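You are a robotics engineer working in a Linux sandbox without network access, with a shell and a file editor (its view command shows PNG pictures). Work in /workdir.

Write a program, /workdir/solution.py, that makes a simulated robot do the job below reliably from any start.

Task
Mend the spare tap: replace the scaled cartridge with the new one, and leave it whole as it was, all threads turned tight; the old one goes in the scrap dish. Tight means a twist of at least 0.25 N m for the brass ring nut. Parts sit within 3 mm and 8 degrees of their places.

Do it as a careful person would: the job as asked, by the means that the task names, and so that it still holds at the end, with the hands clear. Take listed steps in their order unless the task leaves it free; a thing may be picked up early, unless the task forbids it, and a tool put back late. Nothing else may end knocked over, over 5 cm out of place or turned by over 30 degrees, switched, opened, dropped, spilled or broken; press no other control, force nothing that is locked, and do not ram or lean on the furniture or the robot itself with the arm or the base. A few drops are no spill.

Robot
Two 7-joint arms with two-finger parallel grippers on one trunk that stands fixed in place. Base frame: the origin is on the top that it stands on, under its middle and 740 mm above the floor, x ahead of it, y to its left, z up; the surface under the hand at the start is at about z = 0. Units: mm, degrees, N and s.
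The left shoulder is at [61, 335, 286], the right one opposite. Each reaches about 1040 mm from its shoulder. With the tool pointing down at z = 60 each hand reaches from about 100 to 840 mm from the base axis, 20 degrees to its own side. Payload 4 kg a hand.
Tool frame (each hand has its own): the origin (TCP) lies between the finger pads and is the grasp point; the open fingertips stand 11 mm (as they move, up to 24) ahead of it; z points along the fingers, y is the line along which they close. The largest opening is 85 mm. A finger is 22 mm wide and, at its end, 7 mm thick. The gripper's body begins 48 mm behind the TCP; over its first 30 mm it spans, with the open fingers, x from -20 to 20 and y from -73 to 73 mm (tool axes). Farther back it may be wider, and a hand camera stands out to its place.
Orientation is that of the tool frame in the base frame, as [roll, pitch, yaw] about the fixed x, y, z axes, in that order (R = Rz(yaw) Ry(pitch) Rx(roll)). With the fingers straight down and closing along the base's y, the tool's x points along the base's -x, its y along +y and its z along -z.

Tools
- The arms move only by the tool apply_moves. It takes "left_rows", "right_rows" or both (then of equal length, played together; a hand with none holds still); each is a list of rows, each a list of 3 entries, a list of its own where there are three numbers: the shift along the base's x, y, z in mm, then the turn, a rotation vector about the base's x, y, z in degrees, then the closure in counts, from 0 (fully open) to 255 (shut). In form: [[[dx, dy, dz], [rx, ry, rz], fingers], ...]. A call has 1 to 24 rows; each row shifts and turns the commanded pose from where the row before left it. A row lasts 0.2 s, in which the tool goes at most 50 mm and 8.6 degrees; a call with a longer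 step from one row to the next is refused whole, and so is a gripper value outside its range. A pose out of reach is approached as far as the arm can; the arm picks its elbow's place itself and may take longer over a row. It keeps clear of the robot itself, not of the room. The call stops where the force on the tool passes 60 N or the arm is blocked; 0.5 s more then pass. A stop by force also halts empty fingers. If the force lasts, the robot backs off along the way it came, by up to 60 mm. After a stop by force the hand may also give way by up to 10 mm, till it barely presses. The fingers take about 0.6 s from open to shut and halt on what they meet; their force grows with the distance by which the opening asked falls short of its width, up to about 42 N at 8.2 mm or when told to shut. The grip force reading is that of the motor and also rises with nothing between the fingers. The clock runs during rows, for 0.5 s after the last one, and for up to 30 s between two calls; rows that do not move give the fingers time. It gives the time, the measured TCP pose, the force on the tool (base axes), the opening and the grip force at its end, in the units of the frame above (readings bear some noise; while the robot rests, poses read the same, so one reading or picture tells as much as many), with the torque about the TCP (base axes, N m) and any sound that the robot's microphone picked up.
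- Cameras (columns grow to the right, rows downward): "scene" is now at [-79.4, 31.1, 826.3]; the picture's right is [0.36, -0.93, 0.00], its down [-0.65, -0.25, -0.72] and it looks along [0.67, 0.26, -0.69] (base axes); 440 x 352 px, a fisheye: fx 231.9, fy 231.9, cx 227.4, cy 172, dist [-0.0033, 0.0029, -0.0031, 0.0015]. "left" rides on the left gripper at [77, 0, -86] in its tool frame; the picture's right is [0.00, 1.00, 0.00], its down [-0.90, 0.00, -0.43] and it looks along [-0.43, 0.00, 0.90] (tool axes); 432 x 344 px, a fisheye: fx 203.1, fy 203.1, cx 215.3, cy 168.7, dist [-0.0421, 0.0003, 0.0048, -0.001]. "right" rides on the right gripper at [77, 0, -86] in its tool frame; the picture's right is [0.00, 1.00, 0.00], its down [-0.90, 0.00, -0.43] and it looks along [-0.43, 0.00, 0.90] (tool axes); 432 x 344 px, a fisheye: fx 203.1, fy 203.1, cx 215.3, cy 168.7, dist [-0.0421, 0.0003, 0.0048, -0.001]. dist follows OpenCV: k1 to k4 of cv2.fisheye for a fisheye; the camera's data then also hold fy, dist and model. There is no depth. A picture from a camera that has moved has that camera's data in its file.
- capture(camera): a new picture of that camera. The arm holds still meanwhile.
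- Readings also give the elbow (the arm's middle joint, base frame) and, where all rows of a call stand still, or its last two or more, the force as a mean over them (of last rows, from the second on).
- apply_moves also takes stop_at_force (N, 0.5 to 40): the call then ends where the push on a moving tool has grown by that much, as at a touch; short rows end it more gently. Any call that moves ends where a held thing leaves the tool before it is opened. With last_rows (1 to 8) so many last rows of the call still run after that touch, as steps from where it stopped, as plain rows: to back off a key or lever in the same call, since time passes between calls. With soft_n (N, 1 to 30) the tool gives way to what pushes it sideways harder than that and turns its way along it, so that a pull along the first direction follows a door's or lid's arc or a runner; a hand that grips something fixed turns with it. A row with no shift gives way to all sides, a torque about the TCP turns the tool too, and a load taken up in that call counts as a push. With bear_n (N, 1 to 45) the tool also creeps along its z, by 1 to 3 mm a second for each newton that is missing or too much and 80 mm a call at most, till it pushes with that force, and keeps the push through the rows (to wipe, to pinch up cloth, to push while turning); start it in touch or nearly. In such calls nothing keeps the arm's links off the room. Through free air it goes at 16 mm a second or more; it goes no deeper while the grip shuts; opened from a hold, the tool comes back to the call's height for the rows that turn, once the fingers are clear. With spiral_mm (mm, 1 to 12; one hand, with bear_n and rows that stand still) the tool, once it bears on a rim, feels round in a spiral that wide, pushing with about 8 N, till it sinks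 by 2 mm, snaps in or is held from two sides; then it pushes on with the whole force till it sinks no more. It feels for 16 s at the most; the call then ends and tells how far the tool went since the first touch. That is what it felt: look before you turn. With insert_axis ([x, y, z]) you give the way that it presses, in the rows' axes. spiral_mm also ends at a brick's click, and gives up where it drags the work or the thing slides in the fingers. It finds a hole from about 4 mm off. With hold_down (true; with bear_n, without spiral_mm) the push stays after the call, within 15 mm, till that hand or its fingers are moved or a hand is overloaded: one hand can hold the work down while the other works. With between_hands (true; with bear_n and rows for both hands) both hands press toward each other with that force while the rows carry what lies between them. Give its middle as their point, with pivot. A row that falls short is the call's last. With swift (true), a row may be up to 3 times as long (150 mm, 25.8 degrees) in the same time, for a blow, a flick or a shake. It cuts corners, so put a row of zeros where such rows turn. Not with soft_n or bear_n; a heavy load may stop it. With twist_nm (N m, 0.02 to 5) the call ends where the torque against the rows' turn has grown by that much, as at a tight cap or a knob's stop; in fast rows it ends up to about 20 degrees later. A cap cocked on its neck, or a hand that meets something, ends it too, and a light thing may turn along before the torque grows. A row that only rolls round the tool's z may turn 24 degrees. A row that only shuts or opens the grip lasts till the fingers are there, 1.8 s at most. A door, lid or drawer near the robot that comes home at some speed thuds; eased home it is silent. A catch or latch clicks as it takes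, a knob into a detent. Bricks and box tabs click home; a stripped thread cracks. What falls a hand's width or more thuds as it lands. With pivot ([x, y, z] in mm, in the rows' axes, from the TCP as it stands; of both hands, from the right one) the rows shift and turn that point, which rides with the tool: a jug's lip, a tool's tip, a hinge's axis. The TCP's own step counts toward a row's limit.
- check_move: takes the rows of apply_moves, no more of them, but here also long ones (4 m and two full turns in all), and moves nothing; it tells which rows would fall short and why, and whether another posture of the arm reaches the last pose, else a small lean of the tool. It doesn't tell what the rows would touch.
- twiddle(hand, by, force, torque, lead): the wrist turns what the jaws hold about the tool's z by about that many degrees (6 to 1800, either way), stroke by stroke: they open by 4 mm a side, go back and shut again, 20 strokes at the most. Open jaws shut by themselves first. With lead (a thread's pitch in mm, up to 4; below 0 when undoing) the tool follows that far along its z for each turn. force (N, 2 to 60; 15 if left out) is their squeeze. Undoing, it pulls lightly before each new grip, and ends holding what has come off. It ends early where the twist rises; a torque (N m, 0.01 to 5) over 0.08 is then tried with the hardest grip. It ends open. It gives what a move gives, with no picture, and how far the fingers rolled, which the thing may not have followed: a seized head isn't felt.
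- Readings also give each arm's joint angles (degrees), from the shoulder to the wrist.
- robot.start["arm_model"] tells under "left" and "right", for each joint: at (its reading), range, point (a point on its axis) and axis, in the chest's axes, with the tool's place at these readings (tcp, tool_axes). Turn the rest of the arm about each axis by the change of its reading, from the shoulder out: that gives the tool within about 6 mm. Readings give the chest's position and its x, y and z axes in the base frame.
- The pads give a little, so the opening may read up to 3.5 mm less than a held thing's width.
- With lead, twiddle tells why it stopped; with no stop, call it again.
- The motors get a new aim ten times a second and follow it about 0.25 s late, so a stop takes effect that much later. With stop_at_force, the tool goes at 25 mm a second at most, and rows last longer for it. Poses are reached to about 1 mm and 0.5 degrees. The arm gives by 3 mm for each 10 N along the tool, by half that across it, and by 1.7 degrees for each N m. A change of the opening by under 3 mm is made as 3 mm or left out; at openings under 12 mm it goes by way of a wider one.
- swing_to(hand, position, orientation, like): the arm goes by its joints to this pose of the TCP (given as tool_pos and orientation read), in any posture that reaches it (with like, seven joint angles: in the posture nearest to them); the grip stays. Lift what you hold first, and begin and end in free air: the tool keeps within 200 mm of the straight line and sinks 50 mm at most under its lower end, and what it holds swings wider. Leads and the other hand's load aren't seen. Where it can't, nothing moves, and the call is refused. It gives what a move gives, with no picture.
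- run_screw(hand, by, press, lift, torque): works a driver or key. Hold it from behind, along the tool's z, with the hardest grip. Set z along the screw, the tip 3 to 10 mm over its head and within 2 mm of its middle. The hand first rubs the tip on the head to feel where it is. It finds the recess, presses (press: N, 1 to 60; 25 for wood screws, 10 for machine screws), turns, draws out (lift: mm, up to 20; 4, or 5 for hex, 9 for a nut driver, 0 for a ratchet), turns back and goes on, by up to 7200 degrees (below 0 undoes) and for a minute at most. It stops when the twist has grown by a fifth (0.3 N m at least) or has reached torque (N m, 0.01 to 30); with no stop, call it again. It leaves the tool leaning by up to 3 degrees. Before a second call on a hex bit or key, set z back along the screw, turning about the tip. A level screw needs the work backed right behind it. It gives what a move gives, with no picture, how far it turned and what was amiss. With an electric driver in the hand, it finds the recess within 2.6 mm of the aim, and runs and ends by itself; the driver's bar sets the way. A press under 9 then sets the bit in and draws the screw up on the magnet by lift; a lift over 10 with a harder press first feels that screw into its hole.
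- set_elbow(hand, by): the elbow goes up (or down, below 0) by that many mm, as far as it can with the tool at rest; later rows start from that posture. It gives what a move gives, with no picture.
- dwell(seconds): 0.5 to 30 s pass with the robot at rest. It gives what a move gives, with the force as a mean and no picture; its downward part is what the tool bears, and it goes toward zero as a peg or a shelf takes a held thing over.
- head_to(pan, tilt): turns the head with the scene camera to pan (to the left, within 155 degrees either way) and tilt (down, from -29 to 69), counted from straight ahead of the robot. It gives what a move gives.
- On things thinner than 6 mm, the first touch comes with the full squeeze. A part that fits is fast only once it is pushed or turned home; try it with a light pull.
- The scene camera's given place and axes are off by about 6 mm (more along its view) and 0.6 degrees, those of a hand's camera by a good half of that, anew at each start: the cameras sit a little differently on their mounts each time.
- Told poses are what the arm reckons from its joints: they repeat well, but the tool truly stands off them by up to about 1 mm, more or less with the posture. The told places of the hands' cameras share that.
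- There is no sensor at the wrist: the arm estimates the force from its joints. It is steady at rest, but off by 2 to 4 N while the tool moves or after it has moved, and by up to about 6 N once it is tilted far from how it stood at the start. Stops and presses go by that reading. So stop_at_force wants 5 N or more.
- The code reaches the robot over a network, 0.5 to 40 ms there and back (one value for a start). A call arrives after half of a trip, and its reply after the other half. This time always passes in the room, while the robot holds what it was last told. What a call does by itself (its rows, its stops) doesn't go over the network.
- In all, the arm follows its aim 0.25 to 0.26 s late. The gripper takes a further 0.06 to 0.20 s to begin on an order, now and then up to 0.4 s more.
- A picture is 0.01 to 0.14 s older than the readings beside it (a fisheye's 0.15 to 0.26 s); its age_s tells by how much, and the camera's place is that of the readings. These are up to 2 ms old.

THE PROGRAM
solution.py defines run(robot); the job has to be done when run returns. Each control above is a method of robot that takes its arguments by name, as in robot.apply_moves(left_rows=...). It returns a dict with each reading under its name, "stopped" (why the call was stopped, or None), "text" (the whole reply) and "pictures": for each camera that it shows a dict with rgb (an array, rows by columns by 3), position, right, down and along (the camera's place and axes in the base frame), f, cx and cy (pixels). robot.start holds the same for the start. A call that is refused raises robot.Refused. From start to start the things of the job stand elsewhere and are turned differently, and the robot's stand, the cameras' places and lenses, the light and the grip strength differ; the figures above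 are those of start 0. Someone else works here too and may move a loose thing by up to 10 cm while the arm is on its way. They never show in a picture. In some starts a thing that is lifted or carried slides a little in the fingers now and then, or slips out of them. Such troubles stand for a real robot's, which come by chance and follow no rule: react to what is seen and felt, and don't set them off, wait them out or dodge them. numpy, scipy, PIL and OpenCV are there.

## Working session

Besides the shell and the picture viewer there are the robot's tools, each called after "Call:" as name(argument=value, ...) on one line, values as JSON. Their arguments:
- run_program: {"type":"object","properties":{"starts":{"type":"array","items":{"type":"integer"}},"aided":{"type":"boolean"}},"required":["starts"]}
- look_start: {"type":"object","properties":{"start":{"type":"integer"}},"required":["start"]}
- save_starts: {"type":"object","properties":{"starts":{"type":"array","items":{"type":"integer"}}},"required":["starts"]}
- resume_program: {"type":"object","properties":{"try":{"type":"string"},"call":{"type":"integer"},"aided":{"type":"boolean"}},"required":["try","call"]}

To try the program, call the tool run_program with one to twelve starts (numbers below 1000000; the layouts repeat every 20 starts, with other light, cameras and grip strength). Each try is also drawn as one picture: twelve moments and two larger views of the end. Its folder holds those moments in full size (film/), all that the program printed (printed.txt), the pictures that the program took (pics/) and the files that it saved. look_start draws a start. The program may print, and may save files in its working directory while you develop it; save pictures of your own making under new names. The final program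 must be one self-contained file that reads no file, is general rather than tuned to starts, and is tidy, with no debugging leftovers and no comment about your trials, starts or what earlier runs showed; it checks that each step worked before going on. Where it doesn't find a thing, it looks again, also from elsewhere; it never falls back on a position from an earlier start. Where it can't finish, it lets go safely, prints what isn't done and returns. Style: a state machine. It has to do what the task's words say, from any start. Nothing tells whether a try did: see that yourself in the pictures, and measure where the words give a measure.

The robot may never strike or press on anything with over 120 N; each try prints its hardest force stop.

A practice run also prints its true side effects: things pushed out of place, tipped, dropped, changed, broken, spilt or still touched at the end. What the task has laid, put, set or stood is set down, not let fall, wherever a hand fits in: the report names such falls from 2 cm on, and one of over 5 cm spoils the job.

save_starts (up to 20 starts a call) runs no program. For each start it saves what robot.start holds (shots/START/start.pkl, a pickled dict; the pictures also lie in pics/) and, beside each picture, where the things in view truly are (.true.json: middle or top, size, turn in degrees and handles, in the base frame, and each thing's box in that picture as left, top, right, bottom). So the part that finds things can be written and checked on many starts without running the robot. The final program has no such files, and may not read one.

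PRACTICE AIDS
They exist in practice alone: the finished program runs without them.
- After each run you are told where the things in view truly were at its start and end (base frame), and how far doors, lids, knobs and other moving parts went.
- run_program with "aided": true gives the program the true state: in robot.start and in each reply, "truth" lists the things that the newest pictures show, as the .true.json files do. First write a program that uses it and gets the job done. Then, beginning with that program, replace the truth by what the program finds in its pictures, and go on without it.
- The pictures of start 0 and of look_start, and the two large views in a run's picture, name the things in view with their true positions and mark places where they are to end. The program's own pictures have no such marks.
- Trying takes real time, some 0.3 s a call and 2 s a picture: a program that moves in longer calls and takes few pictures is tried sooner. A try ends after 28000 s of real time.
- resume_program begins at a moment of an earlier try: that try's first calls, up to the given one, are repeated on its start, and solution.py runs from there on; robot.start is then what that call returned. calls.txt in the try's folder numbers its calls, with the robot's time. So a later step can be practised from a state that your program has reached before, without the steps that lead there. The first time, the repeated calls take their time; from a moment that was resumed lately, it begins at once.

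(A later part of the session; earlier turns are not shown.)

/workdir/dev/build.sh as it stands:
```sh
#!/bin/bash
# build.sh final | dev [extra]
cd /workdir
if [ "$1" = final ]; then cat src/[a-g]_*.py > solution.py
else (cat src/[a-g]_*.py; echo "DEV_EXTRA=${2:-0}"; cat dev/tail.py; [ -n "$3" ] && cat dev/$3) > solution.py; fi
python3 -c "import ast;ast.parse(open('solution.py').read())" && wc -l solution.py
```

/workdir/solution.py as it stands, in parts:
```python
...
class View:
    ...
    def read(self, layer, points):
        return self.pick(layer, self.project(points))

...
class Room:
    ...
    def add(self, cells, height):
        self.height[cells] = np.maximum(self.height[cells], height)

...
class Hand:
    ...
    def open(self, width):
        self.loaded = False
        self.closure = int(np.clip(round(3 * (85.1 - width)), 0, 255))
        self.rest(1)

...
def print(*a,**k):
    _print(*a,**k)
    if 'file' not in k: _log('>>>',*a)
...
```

```bash
cd /workdir && sed -n 1,300p src/g_job.py
```

```text
# ---------------------------------------------------------------- the job

FITTED, PERCHED, HELD, SCRAPPED, LOST = "in the tap", "loose on the tap", "in the hand", "in the dish", "not found"
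TAKE_DOWN, REBUILD = [HANDLE, DOME, NUT, OLD], [NEW, NUT, DOME, HANDLE]
LEFT_REST = np.array([280.0, 540.0, 400.0])
HANDOVER, LEFTWARD = np.array([390.0, -140.0, 350.0]), heading(90)
LOOKOUTS = [((250, 0, 350), 170), ((330, 190, 330), 170), ((330, -230, 350), 120), ((330, 0, 330), 10)]
SURE, LIKELY = 0.55, 0.33    # scores of a sighting
HOPELESS = -40.0    # the worth of a grip that would take the hand into something
QUARTER_TURN = (35.0, -55.0)    # tilts that turn what points at the camera's side upward
NECK_CLEARED = 128.5    # the TCP's height at which shut fingertips pass over the tap's neck
TIGHT = 0.3    # N m
MOST_TROUBLES, MOST_STEPS = 10, 200


class Job:
    """The state machine.  Each state is a method that returns the next one."""

    def __init__(self, robot):
        self.robot = robot
        self.hand, self.helper = Hand(robot, "right"), Hand(robot, "left")
        self.where = {HANDLE: FITTED, DOME: FITTED, NUT: FITTED, OLD: FITTED, NEW: LOST}    # or a Pose on the table
        self.part = None
        self.held, self.facing, self.held_tilt = None, 180.0, 0.0
        self.table, self.tap, self.dish = None, None, None
        self.views, self.surveyed = [], {}
        self.mistaken = []    # poses that a nearer look did not bear out
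        self.tried = []    # grips since something was last lifted
        self.helper_roll = None    # while the left hand is out
        self.troubles = Counter()
        self.misses = 0    # troubles since something was last lifted

    def run(self):
        state = self.clear_view
        for _ in range(MOST_STEPS):
            try:
                state = state()
            except (Trouble, self.robot.Refused) as trouble:
                print(f"{state.__name__} ({self.part.name if self.part else 'table'}): {trouble}")
                self.troubles[self.stage()] += 1
                self.misses += 1
                if self.troubles[self.stage()] > MOST_TROUBLES:
                    break
                state = self.recover
            if state is None:
                return
        self.give_up()

    def stage(self):
        return self.part, self.where[OLD] is SCRAPPED

    def due(self):
        """The part to be moved next, or None when all are where they belong."""
        if self.where[OLD] is not SCRAPPED:
            return next((part for part in TAKE_DOWN if self.where[part] is FITTED), OLD)
        return next((part for part in REBUILD if self.where[part] is not FITTED), None)

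    # ------------------------------------------------------------ states

    def clear_view(self):
        """Note what the start shows, and take the left arm out of the way."""
        start = self.robot.start
        self.views = [View(start["pictures"]["scene"])]
        self.views += [View(start["pictures"][side], hand_state(start, side)) for side in ("left", "right")]
        self.helper.go_home()
        self.helper.go(LEFT_REST, -90.0)
        self.hand.go_home()
        return self.survey

    def survey(self):
        """Look over the table, and find the tap and the dish."""
        for lookout in LOOKOUTS:
            self.look_out(lookout)
            self.surveyed[lookout] = self.hand.look()
        views = list(self.surveyed.values())
        self.tap, self.dish = find_tap(views), find_dish(views)
        if not (self.tap and self.dish):
            raise Trouble("the tap and the dish are not both to be seen")
        return self.calibrate

    def calibrate(self):
        """Look at the tap from several sides, to learn how the camera sits on the hand."""
        views, middle = [], self.tap.plate_middle()
        for z, side in ((330, 90), (330, -30), (TRAVEL, -80), (TRAVEL, 10), (TRAVEL, 100)):
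            self.hand.travel(at(middle, z), outward(middle) + side)
            views.append(self.hand.look())
            rough = find_tap(views) or self.tap
            rough = max((rough, rough.reversed()), key=lambda tap: dot_contrast(views, tap))
            middle = rough.place
        tap, mount = fit_tap(views, rough, np.zeros(6))
        if tap is None or any(fit is not None and apart(fit.place, tap.place) > 1.5
                              for fit, _ in (fit_tap([view], tap) for view in views)):
            raise Trouble("the views of the tap do not agree")
        self.tap, self.hand.mount = tap, mount
        for view in self.surveyed.values():
            view.remount(mount)
        self.table = Table([*self.views, *self.surveyed.values(), *views[:2]], tap)
        return self.choose

    def choose(self):
        """Pick the next step from where the parts are."""
        for self.part, where in self.where.items():
            if where is LOST or where is PERCHED:
                return self.search if where is LOST else self.pick_off
        self.part = self.due()
        if self.part is None:
            return self.finish
        return self.take_off if self.where[self.part] is FITTED else self.fetch

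    def search(self):
        """Look over the table for a part whose place is not known."""
        hand, part = self.hand, self.part
        handled = self.held is not None and self.held.part is part
        hunch = handled * (SURE if apart(hand.place, self.tap.place) < 40 else LIKELY + 0.02)
        seen = [self.doubted(Pose(part, self.tap.place, score=hunch))]
        hand.open(85)
        for lookout in sorted(LOOKOUTS, key=lambda lookout: apart(lookout[0], hand.place)):
            self.look_out(lookout)
            view = hand.look()
            seen += self.sightings(view, part is NEW or changed(view, self.surveyed[lookout]))
            best = max(seen, key=lambda pose: pose.score)
            if best.score > SURE:
                break
        if best.score < LIKELY:
            raise Trouble("it is not to be seen")
        self.where[part] = PERCHED if best is seen[0] else best
        return self.fetch if handled and best is not seen[0] else self.choose

    def take_off(self):
        """Lift the uppermost part off the tap."""
        hand, part = self.hand, self.part
        hand.open(part.width + 24)
        self.over_tap(part.seat + part.height + 32, self.tap.yaw + 180)
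        if hand.lower(part.seat + part.hold, 5.0, 7.0):
            raise Trouble("the fingers cannot get round it")
        self.check_tap()
        hand.go(at(self.tap.place, part.seat + part.hold))
        if not hand.grip(part.width):
            raise Trouble("the fingers did not close on it")
        self.where[part] = PERCHED
        if part is NUT:
            self.unscrew(0.0)
        return self.draw_off()

    def pick_off(self):
        """Take a part that is loose on the tap, however it sits there."""
        hand, part = self.hand, self.part
        hand.open(85)
        self.over_tap(TRAVEL - 10, self.tap.yaw + 180)
        phi, low = hand.phi, max(part.seat + part.hold, NECK_CLEARED)
        quarter = 90.0 if phi < outward(self.tap.place) else -90.0
        least = 9.0 if part in (OLD, NEW) else part.width    # more than the fingers would meet without it
        for z, side in ((low, 0), (low, quarter), (low + 12, 0), (low + 24, quarter)):
            hand.go(at(self.tap.place, TRAVEL - 10), phi + side)
            if not hand.lower(z, 5.0, 7.0) and hand.grip(least, 70 - least):
                break
            hand.open(85)
        else:
            self.lose(Pose(part, self.tap.place), "it is not on the tap")
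        if part is NUT and not self.follows_pull():
            self.unscrew(THREAD_LENGTH)
        return self.draw_off()

    def draw_off(self):
        if self.hand.nudge(16, 3.0, stop_at_force=22):
            raise Trouble("it does not come off")
        self.lift(Pose(self.part, at(self.tap.place, self.part.seat), self.tap.yaw))
        return self.scrap if self.part is OLD else self.park

    def park(self):
        """Set the held part down on a free place of the table."""
        self.put_down()
        self.hand.rise()
        return self.choose

    def scrap(self):
        """Set the old cartridge down in the dish."""
        hand = self.hand
        for z in (TRAVEL, TRAVEL, 125, 125):
            spot, phi, tilt = self.dish_spot()
            if z == TRAVEL:
                hand.travel(at(spot, z), phi, tilt)
            else:
                hand.go(at(spot, z), unwound(phi, spot), tilt)
            was, self.dish = self.dish, find_dish([hand.look()]) or self.seek(lambda view: find_dish([view]), "dish")
            if z < TRAVEL and apart(was.place, self.dish.place) < 10:
                break
        else:
            raise Trouble("the dish does not stay in its place")
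        self.set_down(spot + self.held.hold * UP)
        hand.rise()
        if not holds_something(hand.look(), self.dish):
            raise Trouble("it is not in the dish")
        self.where[OLD] = SCRAPPED
        return self.choose

    def fetch(self):
        """Take a loose part up from the table."""
        hand = self.hand
        for _ in range(6):
            pose = self.where[self.part]
            grip = self.plan_grip(pose)
            hand.open(grip.opening(pose))
            hand.travel(at(pose.ground, TRAVEL), grip.phi, grip.tilt)
            if self.close_in(pose, grip):
                return self.take_up(self.where[self.part], grip)
            hand.rise()
        self.lose(pose, "the fingers cannot get round it")

    def take_up(self, pose, grip):
        hand, part, thickness = self.hand, self.part, pose.thickness(self.hand.phi)
        if grip.second is None:    # feel for room under the fingertips, which come forward as they shut
            ahead = max(fingertip(thickness) - fingertip(hand.opening), 1.0)
            hand.lower(hand.place[2] - ahead)
            hand.nudge(ahead)
        gripped = hand.grip(thickness, 35 if part is OLD else 2.2)
        if gripped and grip.second:
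            hand.open(part.width + 16)
            hand.roll(grip.second, 15.0)
            gripped = hand.grip(part.width)
        if not gripped:
            self.lose(pose, "the fingers did not close on it")
        self.lift(pose)
        if part is OLD:
            return self.scrap
        if grip.second is None:
            return self.stand_up if pose.lying and not pose.endwise(hand.phi) else self.park
        if pose.roll:
            return self.hand_over if part is HANDLE else self.stand_up
        return self.offer if part is self.due() else self.park

    def stand_up(self):
        """Turn a round part a quarter toward upright: take it leaning one way, to set it down leaning the other."""
        hand, part = self.hand, self.part
        away = self.held.lying and self.held.axes[:, 2] @ heading(self.held.yaw - self.facing) < 0
        first, last = QUARTER_TURN[::-1] if away else QUARTER_TURN
        pose = self.put_down(0.0, first)
        hand.go(pose.grip(hand.phi, first), tilt=first)
        if not hand.grip(part.width):
            raise Trouble("the fingers did not close on it")
        self.lift(Pose(part, pose.ground, hand.phi + 90, pose.roll - 90), last)
        return self.park

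    def hand_over(self):
        """Let the left hand take the handle by its lever and roll it upright."""
        hand, helper, pose = self.hand, self.helper, self.held
        hand.travel(HANDOVER, -90.0, -np.degrees(np.arcsin(pose.axes[2, 0])))
        middle = hand.place + hand.axes[:, 2] * (pose.grip(0, 0) - pose.middle)[2]
        lever = middle + turn("z", 90) @ turn("x", pose.roll) @ LEVER_GRIP
        helper.open(55)
        self.helper_roll = 0.0
        helper.go(lever + 70 * LEFTWARD, -90.0, -90.0)
        self.roll_helper(pose.roll)
        helper.slide(-70 * LEFTWARD)
        if not helper.grip(LEVER_WIDTH):
            raise Trouble("the left hand misses the lever")
        hand.open(78)
        hand.go(hand.place + 60 * UP, tilt=0.0)
        self.roll_helper(0.0)
        return self.take_back

    def take_back(self):
        """Take the upright handle from the left hand."""
        hand, helper = self.hand, self.helper
        helper.rest(1)
        if helper.opening < 4:
            raise Trouble("it slipped out of the left hand")
        grip = helper.place - turn("z", 90) @ LEVER_GRIP + (HANDLE.hold - HANDLE.length / 2) * UP
        hand.open(78)
        hand.go(grip + 60 * UP, -90.0, 0.0)
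        if hand.lower(grip[2], 5.0, 7.0) or not hand.grip(HANDLE.width):
            raise Trouble("the fingers cannot take it back")
        self.lift(Pose(HANDLE, np.zeros(3), 90.0))
        self.dismiss_helper()
        return self.park

    def offer(self):
        """Lower the held part onto the tap until it rests there."""
        hand, part = self.hand, self.part
        over = (104 if part is NEW else 146) + part.hold + 12
        self.over_tap(over, self.tap.yaw - self.facing if part is HANDLE else self.tap.yaw + 180)
        hand.go(at(self.tap.place, hand.place[2] - 6))
        hand.lower(part.seat + part.hold - 4)
        if hand.place[2] - part.hold > part.entered:
            hand.rest(4, bear_n=8, spiral_mm=6)
        if hand.place[2] - part.hold > part.entered:
            if part in (NUT, DOME):    # upside down, unless the next look says otherwise
                self.held = replace(self.held, roll=180)
            raise Trouble("it does not go on")
        hand.open(part.width + 14)
        self.where[part] = PERCHED
        return self.screw if part is NUT else self.straighten if part is HANDLE else self.press

    def straighten(self):
        """Bring the lever over the spout, by shutting the fingers on it there."""
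        hand = self.hand
        hand.open(85)
        hand.go(at(hand.place, LEVER_TOP + 28))
        self.check_tap()
```

```bash
cd /workdir && sed -n 301,610p src/g_job.py; cat dev/tail.py
```

```text
        lever = self.tap.place + 70 * heading(self.tap.yaw)
        hand.go(at(lever, hand.place[2]), unwound(self.tap.yaw + 180, lever))
        if hand.lower(LEVER_TOP + 3, 5.0, 7.0) or not hand.grip(LEVER_WIDTH):
            raise Trouble("the lever is not over the spout")
        hand.open(LEVER_WIDTH + 16)
        hand.go(at(lever, LEVER_TOP + 32), settle=0)
        hand.go(at(self.tap.place, hand.place[2]), settle=0)
        return self.press

    def screw(self):
        """Run the nut down its thread and tighten it."""
        hand = self.hand
        turned, seated = 0.0, False
        for _ in range(14):
            self.regrip_nut(max(THREAD_LENGTH - THREAD_PITCH * turned / 360, 0), 90)
            before = hand.phi
            if seated:
                twists = []
                for _ in range(7):
                    hand.roll(-6, 2.0)
                    twists.append(hand.twist)
                if np.mean(twists[1:]) > TIGHT:
                    hand.open(NUT.width + 14)
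                    return self.press
            hand.nudge(-1.5)
            stopped = hand.roll(outward(self.tap.place) - 90 - hand.phi, twist_nm=0.4)
            turned += before - hand.phi
            seated = stopped or THREAD_PITCH * turned / 360 > THREAD_LENGTH
        raise Trouble("it does not get tight")

    def press(self):
        """Feel with the fingertips that the part is home, and push it there if it snaps on."""
        hand, part = self.hand, self.part
        home = part.crown + fingertip(part.span)
        hand.go(at(hand.place, home + 14), unwound(self.tap.yaw + 180, hand.place) if part is NUT else None)
        hand.open(part.span)
        self.check_tap()
        hand.go(at(self.tap.place, home + 10))
        hand.lower(home - 6)
        if part in (DOME, HANDLE):
            hand.rest(12, bear_n=32)
        error = hand.place[2] - home
        if abs(error) > 3:
            raise Trouble("it is not home")
        self.where[part] = FITTED
        hand.nudge(14)
        hand.rise()
        return self.choose

    def finish(self):
        """Take the hand clear."""
        self.hand.open(85)
        self.hand.travel(at(self.tap.place, 330), self.tap.yaw + 180)
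        print("The tap is mended.")

    def recover(self):
        """Get the hands clear after a trouble, and go on from where the parts are."""
        hand = self.hand
        if not hand.loaded and self.helper.closure == 255 and self.helper.opening > 4:
            return self.take_back
        self.dismiss_helper()
        if hand.loaded:
            hand.rise()
            return self.park
        if self.where.get(self.part) is HELD:
            self.where[self.part] = LOST
        hand.open(min(hand.opening + 16, 85))
        hand.rise()
        if self.misses % 2 == 0:
            hand.go_home()
        return self.choose if self.table else self.survey

    def give_up(self):
        """Rest whatever is held, let go of it, and tell what is left to do."""
        for hand in (self.hand, self.helper):
            with suppress(Trouble, self.robot.Refused):
                if hand.closure == 255 and hand.opening > 4:
                    hand.lower(10, 5.0)
                hand.open(85)
                hand.rise()
        for part, where in self.where.items():
            if where is not (SCRAPPED if part is OLD else FITTED):
                print(f"Not done: the {part.name} is {where if isinstance(where, str) else 'on the table'}.")

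    # ------------------------------------------------------------ looking

    def others(self):
        """The poses of the parts on the table, but for the one that is being worked on."""
        return [pose for part, pose in self.where.items() if isinstance(pose, Pose) and part is not self.part]

    def room(self):
        return Room(self.table, self.tap, self.dish, self.others())

    def look_out(self, lookout):
        self.hand.travel(np.array(lookout[0], float), lookout[1])

    def seek(self, find, name):
        """Look over the table from several places."""
        for lookout in LOOKOUTS:
            self.look_out(lookout)
            found = find(self.hand.look())
            if found:
                return found
        raise Trouble(f"the {name} is not to be seen")

    def sightings(self, view, within, expected=None):
        """The poses that a view may show for the part on these cells of TABLE."""
        hidden = self.room().hidden_from(view.place, expected and expected.ground)
        hidden |= morph(self.table.height > 0, cv2.MORPH_DILATE, 24)
        return [self.doubted(pose) for pose in find_poses(view, self.part, hidden, within, self.table.floor, expected)]

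    def doubted(self, pose):
        """The pose with a lower score where it was wrongly seen before, or where another part lies."""
        wrong = [other for other in self.mistaken if other.part is pose.part] + 2 * self.others()
        return replace(pose, score=pose.score - 0.1 * sum(apart(other.ground, pose.ground) < 25 for other in wrong))

    def lose(self, pose, reason):
        self.where[self.part] = LOST
        self.mistaken.append(pose)
        raise Trouble(reason)

    def likeliest(self, expected):
        """The best sighting near a pose in a new picture, or None."""
        poses = self.sightings(self.hand.look(), TABLE.disc(expected.ground, 130), expected)
        return max((pose for pose in poses if pose.score > LIKELY + 0.07), key=lambda pose: pose.score, default=None)

    def locate(self, expected):
        """Find the part near where it is expected, with a second look from aside if need be."""
        hand = self.hand
        pose = self.likeliest(expected)
        if not pose:
            hand.go(hand.place + 30 * UP - 40 * heading(hand.phi))
            pose = self.likeliest(expected) or self.lose(expected, "it is not where it was")
        if pose.lying and expected.lying and self.part in (DOME, NUT):    # their two ends look much alike
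            pose.yaw = expected.yaw + wrap(2 * (pose.yaw - expected.yaw)) / 2
        self.where[self.part] = pose
        return pose

    def has_moved(self, pose):
        """Whether the part that should be between the fingers is plainly seen to be elsewhere."""
        seen = self.likeliest(pose)
        if seen and seen.score > SURE and (apart(seen.ground, pose.ground) > 12 or self.part is HANDLE and not seen.matches(pose)):
            self.where[self.part] = seen
        return self.where[self.part] is not pose

    def tap_moved(self):
        """Look at the tap again.  Tells how far it is from where it was thought to be."""
        def find(view):
            rough = find_tap([view], self.tap.yaw)
            return rough and fit_tap([view], rough)[0]

        view = self.hand.look()
        was, self.tap = self.tap, fit_tap([view], self.tap)[0] or find(view) or self.seek(find, "tap")
        return apart(was.place, self.tap.place) + abs(wrap(was.yaw - self.tap.yaw)) / 2

    def check_tap(self):
        """Look at the tap from close by, and be back in the same place if that took a search."""
        hand = self.hand
        place, phi = hand.place, hand.phi
        if self.tap_moved() > 5:
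            raise Trouble("the tap has moved")
        if np.linalg.norm(hand.place - place) > 5:
            hand.travel(place, phi)

    # ------------------------------------------------------------ handling

    def over_tap(self, z, phi):
        facing = phi - self.tap.yaw
        for _ in range(4):
            self.hand.travel(at(self.tap.place, TRAVEL), self.tap.yaw + facing)
            if self.tap_moved() < 5 and apart(self.hand.place, self.tap.place) < 10:
                self.hand.go(at(self.tap.place, z))
                if self.tap_moved() < 2 and apart(self.hand.place, self.tap.place) < 10:
                    return
        raise Trouble("the tap does not stay in its place")

    def lift(self, pose, tilt=None):
        """Carry up a part that is to be set down in this pose, with the tool's tilt as it is or as given."""
        hand = self.hand
        hand.loaded, self.where[self.part], self.misses, self.tried = True, HELD, 0, []
        self.held, self.facing, self.held_tilt = pose, pose.yaw - hand.phi, hand.tilt if tilt is None else tilt
        hand.rise()

    def roll_helper(self, roll):
        self.helper.roll(roll - self.helper_roll, 10.0)
        self.helper_roll = roll

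    def dismiss_helper(self):
        if self.helper_roll is not None:
            self.helper.open(55)
            self.helper.slide(70 * LEFTWARD)
            self.roll_helper(0.0)
            self.helper.go(LEFT_REST, -90.0, 0.0)
            self.helper_roll = None

    def regrip_nut(self, lift, side):
        hand = self.hand
        hand.open(NUT.width + 13)
        hand.roll(outward(self.tap.place) + side - hand.phi, 15.0)
        hand.go(at(self.tap.place, NUT.seat + NUT.hold + lift))
        if not hand.grip(NUT.width):
            raise Trouble("the fingers did not close on it")

    def follows_pull(self):
        hand = self.hand
        z = hand.place[2]
        if not hand.nudge(9, 3.0, stop_at_force=13) and hand.place[2] > z + 6:
            return True
        hand.nudge(z - hand.place[2] - 2)
        return False

    def unscrew(self, risen):
        """Half a turn at a time, drawing the nut up as it goes, until it follows a pull."""
        for _ in range(14):
            self.regrip_nut(min(risen, THREAD_LENGTH), -90)
            self.hand.nudge(1.5)
            self.hand.roll(180, 12.0)
            risen += THREAD_PITCH / 2
            if risen >= THREAD_LENGTH and self.follows_pull():
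                return
        raise Trouble("it does not come free")

    def put_down(self, *tilts):
        """Set the held part down where the hand also has room at these other tilts."""
        hand, tilts = self.hand, (self.held_tilt, *tilts)
        for spot, phi in self.room().free_spots(self.held, self.facing, tilts, self.tap.place):
            above, phi = at(spot, TRAVEL), unwound(phi, spot)
            pose = Pose(self.part, spot, phi + self.facing, self.held.roll)
            if hand.reaches((above, phi, tilts[0]), *[(pose.grip(phi, tilt), phi, tilt) for tilt in tilts]):
                break
        else:
            raise Trouble("there is no free place for it")
        grip = pose.grip(phi, tilts[0])
        hand.travel(at(grip, TRAVEL), phi, tilts[0])
        try:
            self.set_down(grip)
        except Trouble:
            self.table.bare &= ~TABLE.disc(spot, 20)
            raise
        self.where[self.part] = pose
        return pose

    def set_down(self, place):
        """Lower the held part until it rests, with the TCP near this place, and let go."""
        hand = self.hand
        hand.go(place + 40 * UP, step=25.0)
        if not hand.lower(0) or hand.place[2] > place[2] + 32:
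            raise Trouble("it finds no footing")
        hand.open(hand.opening + 16)

    def dish_spot(self):
        """A place in the dish, and the phi and tilt that reach it with the cartridge least tipped."""
        phi = outward(self.dish.place)
        for tip in (0, 8, -8, 16, -16, 24, -24, 32, -32):
            for shift in (0, 15):
                spot, tilt = self.dish.place + shift * heading(phi), self.held_tilt + tip
                if in_reach(spot + self.held.hold * UP, phi, tilt) and in_reach(at(spot, TRAVEL), phi, tilt):
                    return spot, phi, tilt
        raise Trouble("the dish is out of reach")

    def plan_grip(self, pose):
        """The best grip that the arm reaches, and unlike those that have failed."""
        if pose.part is HANDLE:    # its lever is in the fingers' way unless it lies upside down
            askew = [0] if pose.lying else range(0, 180, 15) if pose.roll else [0, 20, -20, 40, -40]
            phis, grips = pose.yaw + np.add.outer([0, 180], askew).ravel(), [Grip(pose.yaw + 180, second=0.0)]
        elif pose.lying:
            phis, grips = pose.yaw + np.arange(0.0, 360.0, 90.0), []
        else:
            phis = outward(pose.ground) + np.arange(-135.0, 136.0, 15.0)
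            grips = [Grip(phi, second=90.0) for phi in phis[:-6] if pose.part is not OLD]
        grips += [Grip(phi, tilt, slack) for phi in phis for tilt in np.arange(-40.0, 31.0, 10.0) for slack in (Grip.slack, 10.0)]
        room = self.room()
        grips = [(room.grip_worth(pose, grip), grip) for grip in grips]
        grips = sorted((pair for pair in grips if pair[0] > HOPELESS),
                       key=lambda pair: 12 * sum(map(pair[1].likeness, self.tried)) - pair[0])
        for _, grip in grips[:30]:
            place = pose.grip(grip.phi, grip.tilt)
            phi, tilt = unwound(grip.phi, place), grip.tilt
            if self.hand.reaches((at(place, TRAVEL), phi, tilt), (place, phi, tilt), (place, phi + (grip.second or 0), tilt)):
                self.tried.append(grip)
                return grip
        self.lose(pose, "it is out of reach")

    def close_in(self, planned, grip):
        """Come down round a part in two stages, looking before and after each.  Tells whether all went to plan."""
        hand, phi = self.hand, grip.phi
        for last in (False, True):
            pose = self.locate(planned)
            if not pose.matches(planned):
                self.tried.pop()
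                return False
            if self.part is HANDLE or pose.lying:
                phi += wrap(pose.yaw - planned.yaw)
            planned, place = pose, pose.grip(phi, grip.tilt)
            z = place[2] if last else pose.top + 45
            hand.go(at(place, hand.place[2]), unwound(phi, place))
            if hand.lower(z, 5.0, 7.0) and hand.place[2] > z + 6:
                return False
        return not self.has_moved(pose)


def run(robot):
    Job(robot).run()


# ======== DEV
import pickle as _pk, time as _tm
SLIPS=4; SLIP_P=dict(handle=.3,dome=.5,ring=.6,scaled=.3,new=.4)
_S=dict(state='',truth={},job=None,t0=_tm.time(),n=0)
def _log(*a):
    with open('log.txt','a') as f: print(*a,file=f)
def _name(part,T):
    key={HANDLE:'handle',DOME:'dome',NUT:'nut',OLD:'scaled',NEW:'new cart'}[part]
    return next((T[k] for k in T if key in k and 'goal' not in k and 'centre' in T[k]),None)
class _Robot:
    def __init__(s,r): s.r=r; s.start=r.start; s.Refused=r.Refused
    def __getattr__(s,k): return getattr(s.r,k)
    def check_move(s,**k):
        r=s.r.check_move(**k); _S['n']+=1
        if 'short' in r['text']: _log(_S['n'],'  CHECK',r['text'][:200])
        return r
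    def apply_moves(s,**k):
        j=_S['job']
        if DEV_EXTRA and j.hand.loaded and 'right_rows' in k and len(k)==1 and _S.get('load')!=id(j.held):
            _S['load']=id(j.held); _S['keep']=j.held; _S['at']=None
            rng=_S.setdefault('rng',np.random.default_rng(int(abs(s.start['right_tool_pos'][0]*1000+s.start['pictures']['right']['rgb'].sum()))+DEV_EXTRA))
            c=_S.setdefault('slips',Counter())
            if c[j.stage()]<1 and sum(c.values())<SLIPS and rng.random()<SLIP_P[j.part.name.split()[0]]: _S['at']=int(rng.choice([1,2,3,5,7,9,12])); c[j.stage()]+=1
        if DEV_EXTRA and j.hand.loaded and _S.get('at') is not None and 'right_rows' in k and len(k)==1:
            rows=k['right_rows']; n=_S['at']; _S['at']-=len(rows)
            if n<=len(rows):
                _S['at']=None; z=[[0,0,0],[0,0,0]]
                s.r.apply_moves(right_rows=rows[:max(n,1)]+[z+[int(3*(85.1-j.hand.opening-5))]]*3); _S['n']+=1; _log('>>> INJECTED SLIP')
                s.r.apply_moves(right_rows=[z+[int(3*(85.1-j.hand.opening-5))]]); k=dict(right_rows=[z+[255]])
        r=s.r.apply_moves(**k); _S['n']+=1
        h='right' if 'right_rows' in k else 'left'
        rows=k[h+'_rows']; d=np.sum([x[0] for x in rows],0); a=np.sum([x[1] for x in rows],0)
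        ex=[l for l in r['text'].split('\n') if not l.startswith(('clock','left_','right_','chest','head')) and 'joints allow' not in l and 'as much as' not in l and 'so far' not in l]
        _log(f"{_S['n']} {r['clock']:.0f} {'L ' if h=='left' else ''}{_S['state']} d{np.round(d,1).tolist()} a{a[2]:.0f} g{rows[0][2]}",{x:y for x,y in k.items() if x!=h+'_rows'} or '','p',r[h+'_tool_pos'],'F',r[h+'_contact_force'],'Tz',r[h+'_ft_torque'][2],'w',r[h+'_grip_width'],'j',np.round(r[h+'_joint angles'])[[0,1,2,6]].astype(int).tolist(),'STOP' if r['stopped'] else '',ex or '')
        return r
    def swing_to(s,**k):
        r=s.r.swing_to(**k); _S['n']+=1; h=k['hand']; _log(_S['n'],r['clock'],'SWING',h,r[h+'_tool_pos'],r[h+'_joint angles'],r['stopped']); return r
    def set_elbow(s,**k):
        e0=_S['job'].hand.elbow; p0=_S['job'].hand.place
        try: r=s.r.set_elbow(**k)
        except s.Refused as x: _log('ELBOW refused',x); raise
        _S['n']+=1; _log(_S['n'],r['clock'],'ELBOW',e0,r['right_elbow'],np.round(r['right_tool_pos']-p0,1),r['stopped'],[l for l in r['text'].split('\n') if 'elbow' in l and not l.startswith(('left_','right_'))]); return r
    def capture(s,camera):
        r=s.r.capture(camera=camera); _S['n']+=1; j=_S['job']; h=j.hand
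        T={x['name']:x for x in r.get('truth') or []}; _S['truth']=T
        pz=lambda p:(p.ground,p.yaw,p.roll) if isinstance(p,Pose) else p
        m=dict(pic=r['pictures'][camera],truth=r.get('truth'),hand=(h.place,h.axes,h.opening) if camera=='right' else None,mount=h.mount,state=_S['state'],part=j.part and j.part.name,load=h.loaded and j.part.name,tap=j.tap and (j.tap.place,j.tap.yaw),n=_S['n'],where={k.name:pz(v) for k,v in j.where.items()},dish=j.dish and (j.dish.place,j.dish.yaw),bare=j.table and np.packbits(j.table.bare),height=j.table and j.table.height.astype(np.uint16) if 'search' in _S['state'] else None)
        _pk.dump(m,open(f"v{_S['n']:03d}_{_S['state'].replace(':','_')}.pkl",'wb'))
        t=j.part and _name(j.part,T)
        if t and not h.loaded: _log('   TRUE',j.part.name,t['centre'],'yaw',t['yaw'],'tilt',t['tilt'])
        if h.loaded and t:
            c=np.array(t['centre'])-(34.5*heading(t['yaw']) if j.part is HANDLE else 0)
            _log('   INHAND',j.part.name,'rel',np.round((c-h.place)@h.axes-[0,0,j.part.hold-j.part.height/2],1).tolist(),'tilt',t['tilt'],'yaw',round(wrap(t['yaw']-h.phi)),'z',h.place[2])
        return r
_fp=find_poses
def find_poses(view,part,*a,**k):
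    t0=_tm.process_time(); P=_fp(view,part,*a,**k)
    _log('   FOUND',part.name,[(np.round(p.ground,1).tolist(),round(wrap(p.yaw)),p.roll,round(float(p.score),2)) for p in sorted(P,key=lambda p:-p.score)[:3]],f'{_tm.process_time()-t0:.1f}s'); return P
for _k in 'clear_view survey calibrate choose search take_off pick_off park scrap fetch drag_clear stand_up hand_over take_back offer straighten screw press finish recover give_up'.split():
    def _wrap(f,k):
        def g(self,*a):
            _S['state']=k+':'+(self.part.name.split()[0] if self.part else ''); return f(self,*a)
        g.__name__=k; return g
    if hasattr(Job,_k): setattr(Job,_k,_wrap(getattr(Job,_k),_k))
_tm0=Job.tap_moved
def _tm1(self):
    d=_tm0(self); T=_S['truth'].get('spare mixer tap')
    _log('   TAP moved',round(d,2),np.round(self.tap.place[:2],1).tolist(),T and np.round((self.tap.place-np.array(T['centre'])+35*heading(T['yaw']))[:2],1).tolist()); return d
Job.tap_moved=_tm1
_pg=Job.plan_grip
def _pg1(self,pose):
    g=_pg(self,pose); _log('   GRIP',round(g.phi),g.tilt,g.slack,g.second,'end' if pose.endwise(g.phi) else '','worth',round(float(self.room().grip_worth(pose,g)),1),'tried',len(self.tried)); return g
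Job.plan_grip=_pg1
_print=print
def print(*a,**k):
    _print(*a,**k)
    if 'file' not in k: _log('>>>',*a)
if DEV_EXTRA:
    _lift=Job.lift
    def _lift2(self,pose,tilt=None):
        _lift(self,pose,tilt)
        if self.part is HANDLE and self.where[OLD] is SCRAPPED and _S['state'].startswith('fetch') and not pose.roll:
            e=float(np.random.default_rng().uniform(-18,18)); self.facing+=e; _log('>>> INJECTED YAW',e)
    Job.lift=_lift2
def run(robot):
    _pk.dump({k:v for k,v in robot.start.items()},open('start.pkl','wb'))
    j=Job(_Robot(robot)); _S['job']=j
    try: j.run()
    finally: print('real',round(_tm.time()-_S['t0']),'calls',_S['n'])
```

```bash
cd /workdir && cp -r src dev/src_035 && dev/build.sh final && python3 - <<'E'
import ast,re,collections
src=open('solution.py').read()
t=ast.parse(src)
names=collections.Counter(re.findall(r'[A-Za-z_][A-Za-z_0-9]*',src))
defs=set()
for n in ast.walk(t):
    if isinstance(n,(ast.FunctionDef,ast.ClassDef)): defs.add(n.name)
    elif isinstance(n,ast.Name) and isinstance(n.ctx,ast.Store): defs.add(n.id)
    elif isinstance(n,ast.Attribute) and isinstance(n.ctx,ast.Store): defs.add(n.attr)
    elif isinstance(n,ast.alias): defs.add(n.asname or n.name)
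    elif isinstance(n,ast.arg): defs.add(n.arg)
print('once',[d for d in defs if names[d]<2])
# attribute stores never loaded
st={n.attr for n in ast.walk(t) if isinstance(n,ast.Attribute) and isinstance(n.ctx,ast.Store)}
ld={n.attr for n in ast.walk(t) if isinstance(n,ast.Attribute) and isinstance(n.ctx,ast.Load)}
print('attr never loaded',st-ld)
# locals unused
for f in ast.walk(t):
    if isinstance(f,ast.FunctionDef):
        s={n.id for n in ast.walk(f) if isinstance(n,ast.Name) and isinstance(n.ctx,ast.Store)}|{a.arg for a in f.args.args}
        l={n.id for n in ast.walk(f) if isinstance(n,ast.Name) and isinstance(n.ctx,ast.Load)}
        u=s-l-{'_','self'}
        if u: print(f.name,u)
L=[len(l) for l in src.split('\n')]
print(collections.Counter(min(l//10*10,140) for l in L if l>=100))
for i,l in enumerate(src.split('\n')):
    if len(l)>120: print(i+1,len(l),l[:60])
E
```

```text
1585 solution.py
once []
attr never loaded {'brass', 'blue', 'shade'}
Counter({100: 56, 110: 36, 120: 17, 130: 3})
91 123         self.wood = ramp(ruddy, 0.06, 0.13) * ramp(ruddy, 0.
92 124         self.teal = ramp(ruddy, 0.05, -0.01) * ramp(sallow, 
97 124         self.grey = ramp((ruddy + sallow) / palest, 1.2, 0.8
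276 127     score, middle, yaw = find_rectangle(table_layer(views, "
411 122         return self.part.width if not self.endwise(phi) else
416 123         return self.part.width / 2 + 10 if self.lying or sel
498 124 LEVER = np.array([(x, y, z + rise) for x, z in ((22, 15), (L
517 123     """How much these points show of a part's colour.  The p
537 122         self.shown, self.inside, self.outside = (np.where(se
582 131                 tries = [replace(pose, ground=pose.ground + 
745 121                 self.add(TABLE.box(pose.ground + LEVER_LENGT
766 122             hidden |= self.screens[TABLE.index(points + (eye
822 123             choices += [(total[i], spots[i], phi) for i in n
922 122             start = (self.place, self.phi, np.degrees(np.arc
928 121                        for k, (shift, spin) in enumerate(leg
939 125             reply = self.robot.swing_to(hand=self.side, posi
1424 131         if seen and seen.score > SURE and (apart(seen.ground
1553 130         grips += [Grip(phi, tilt, slack) for phi in phis for
1561 126             if self.hand.reaches((at(place, TRAVEL), phi, ti
```

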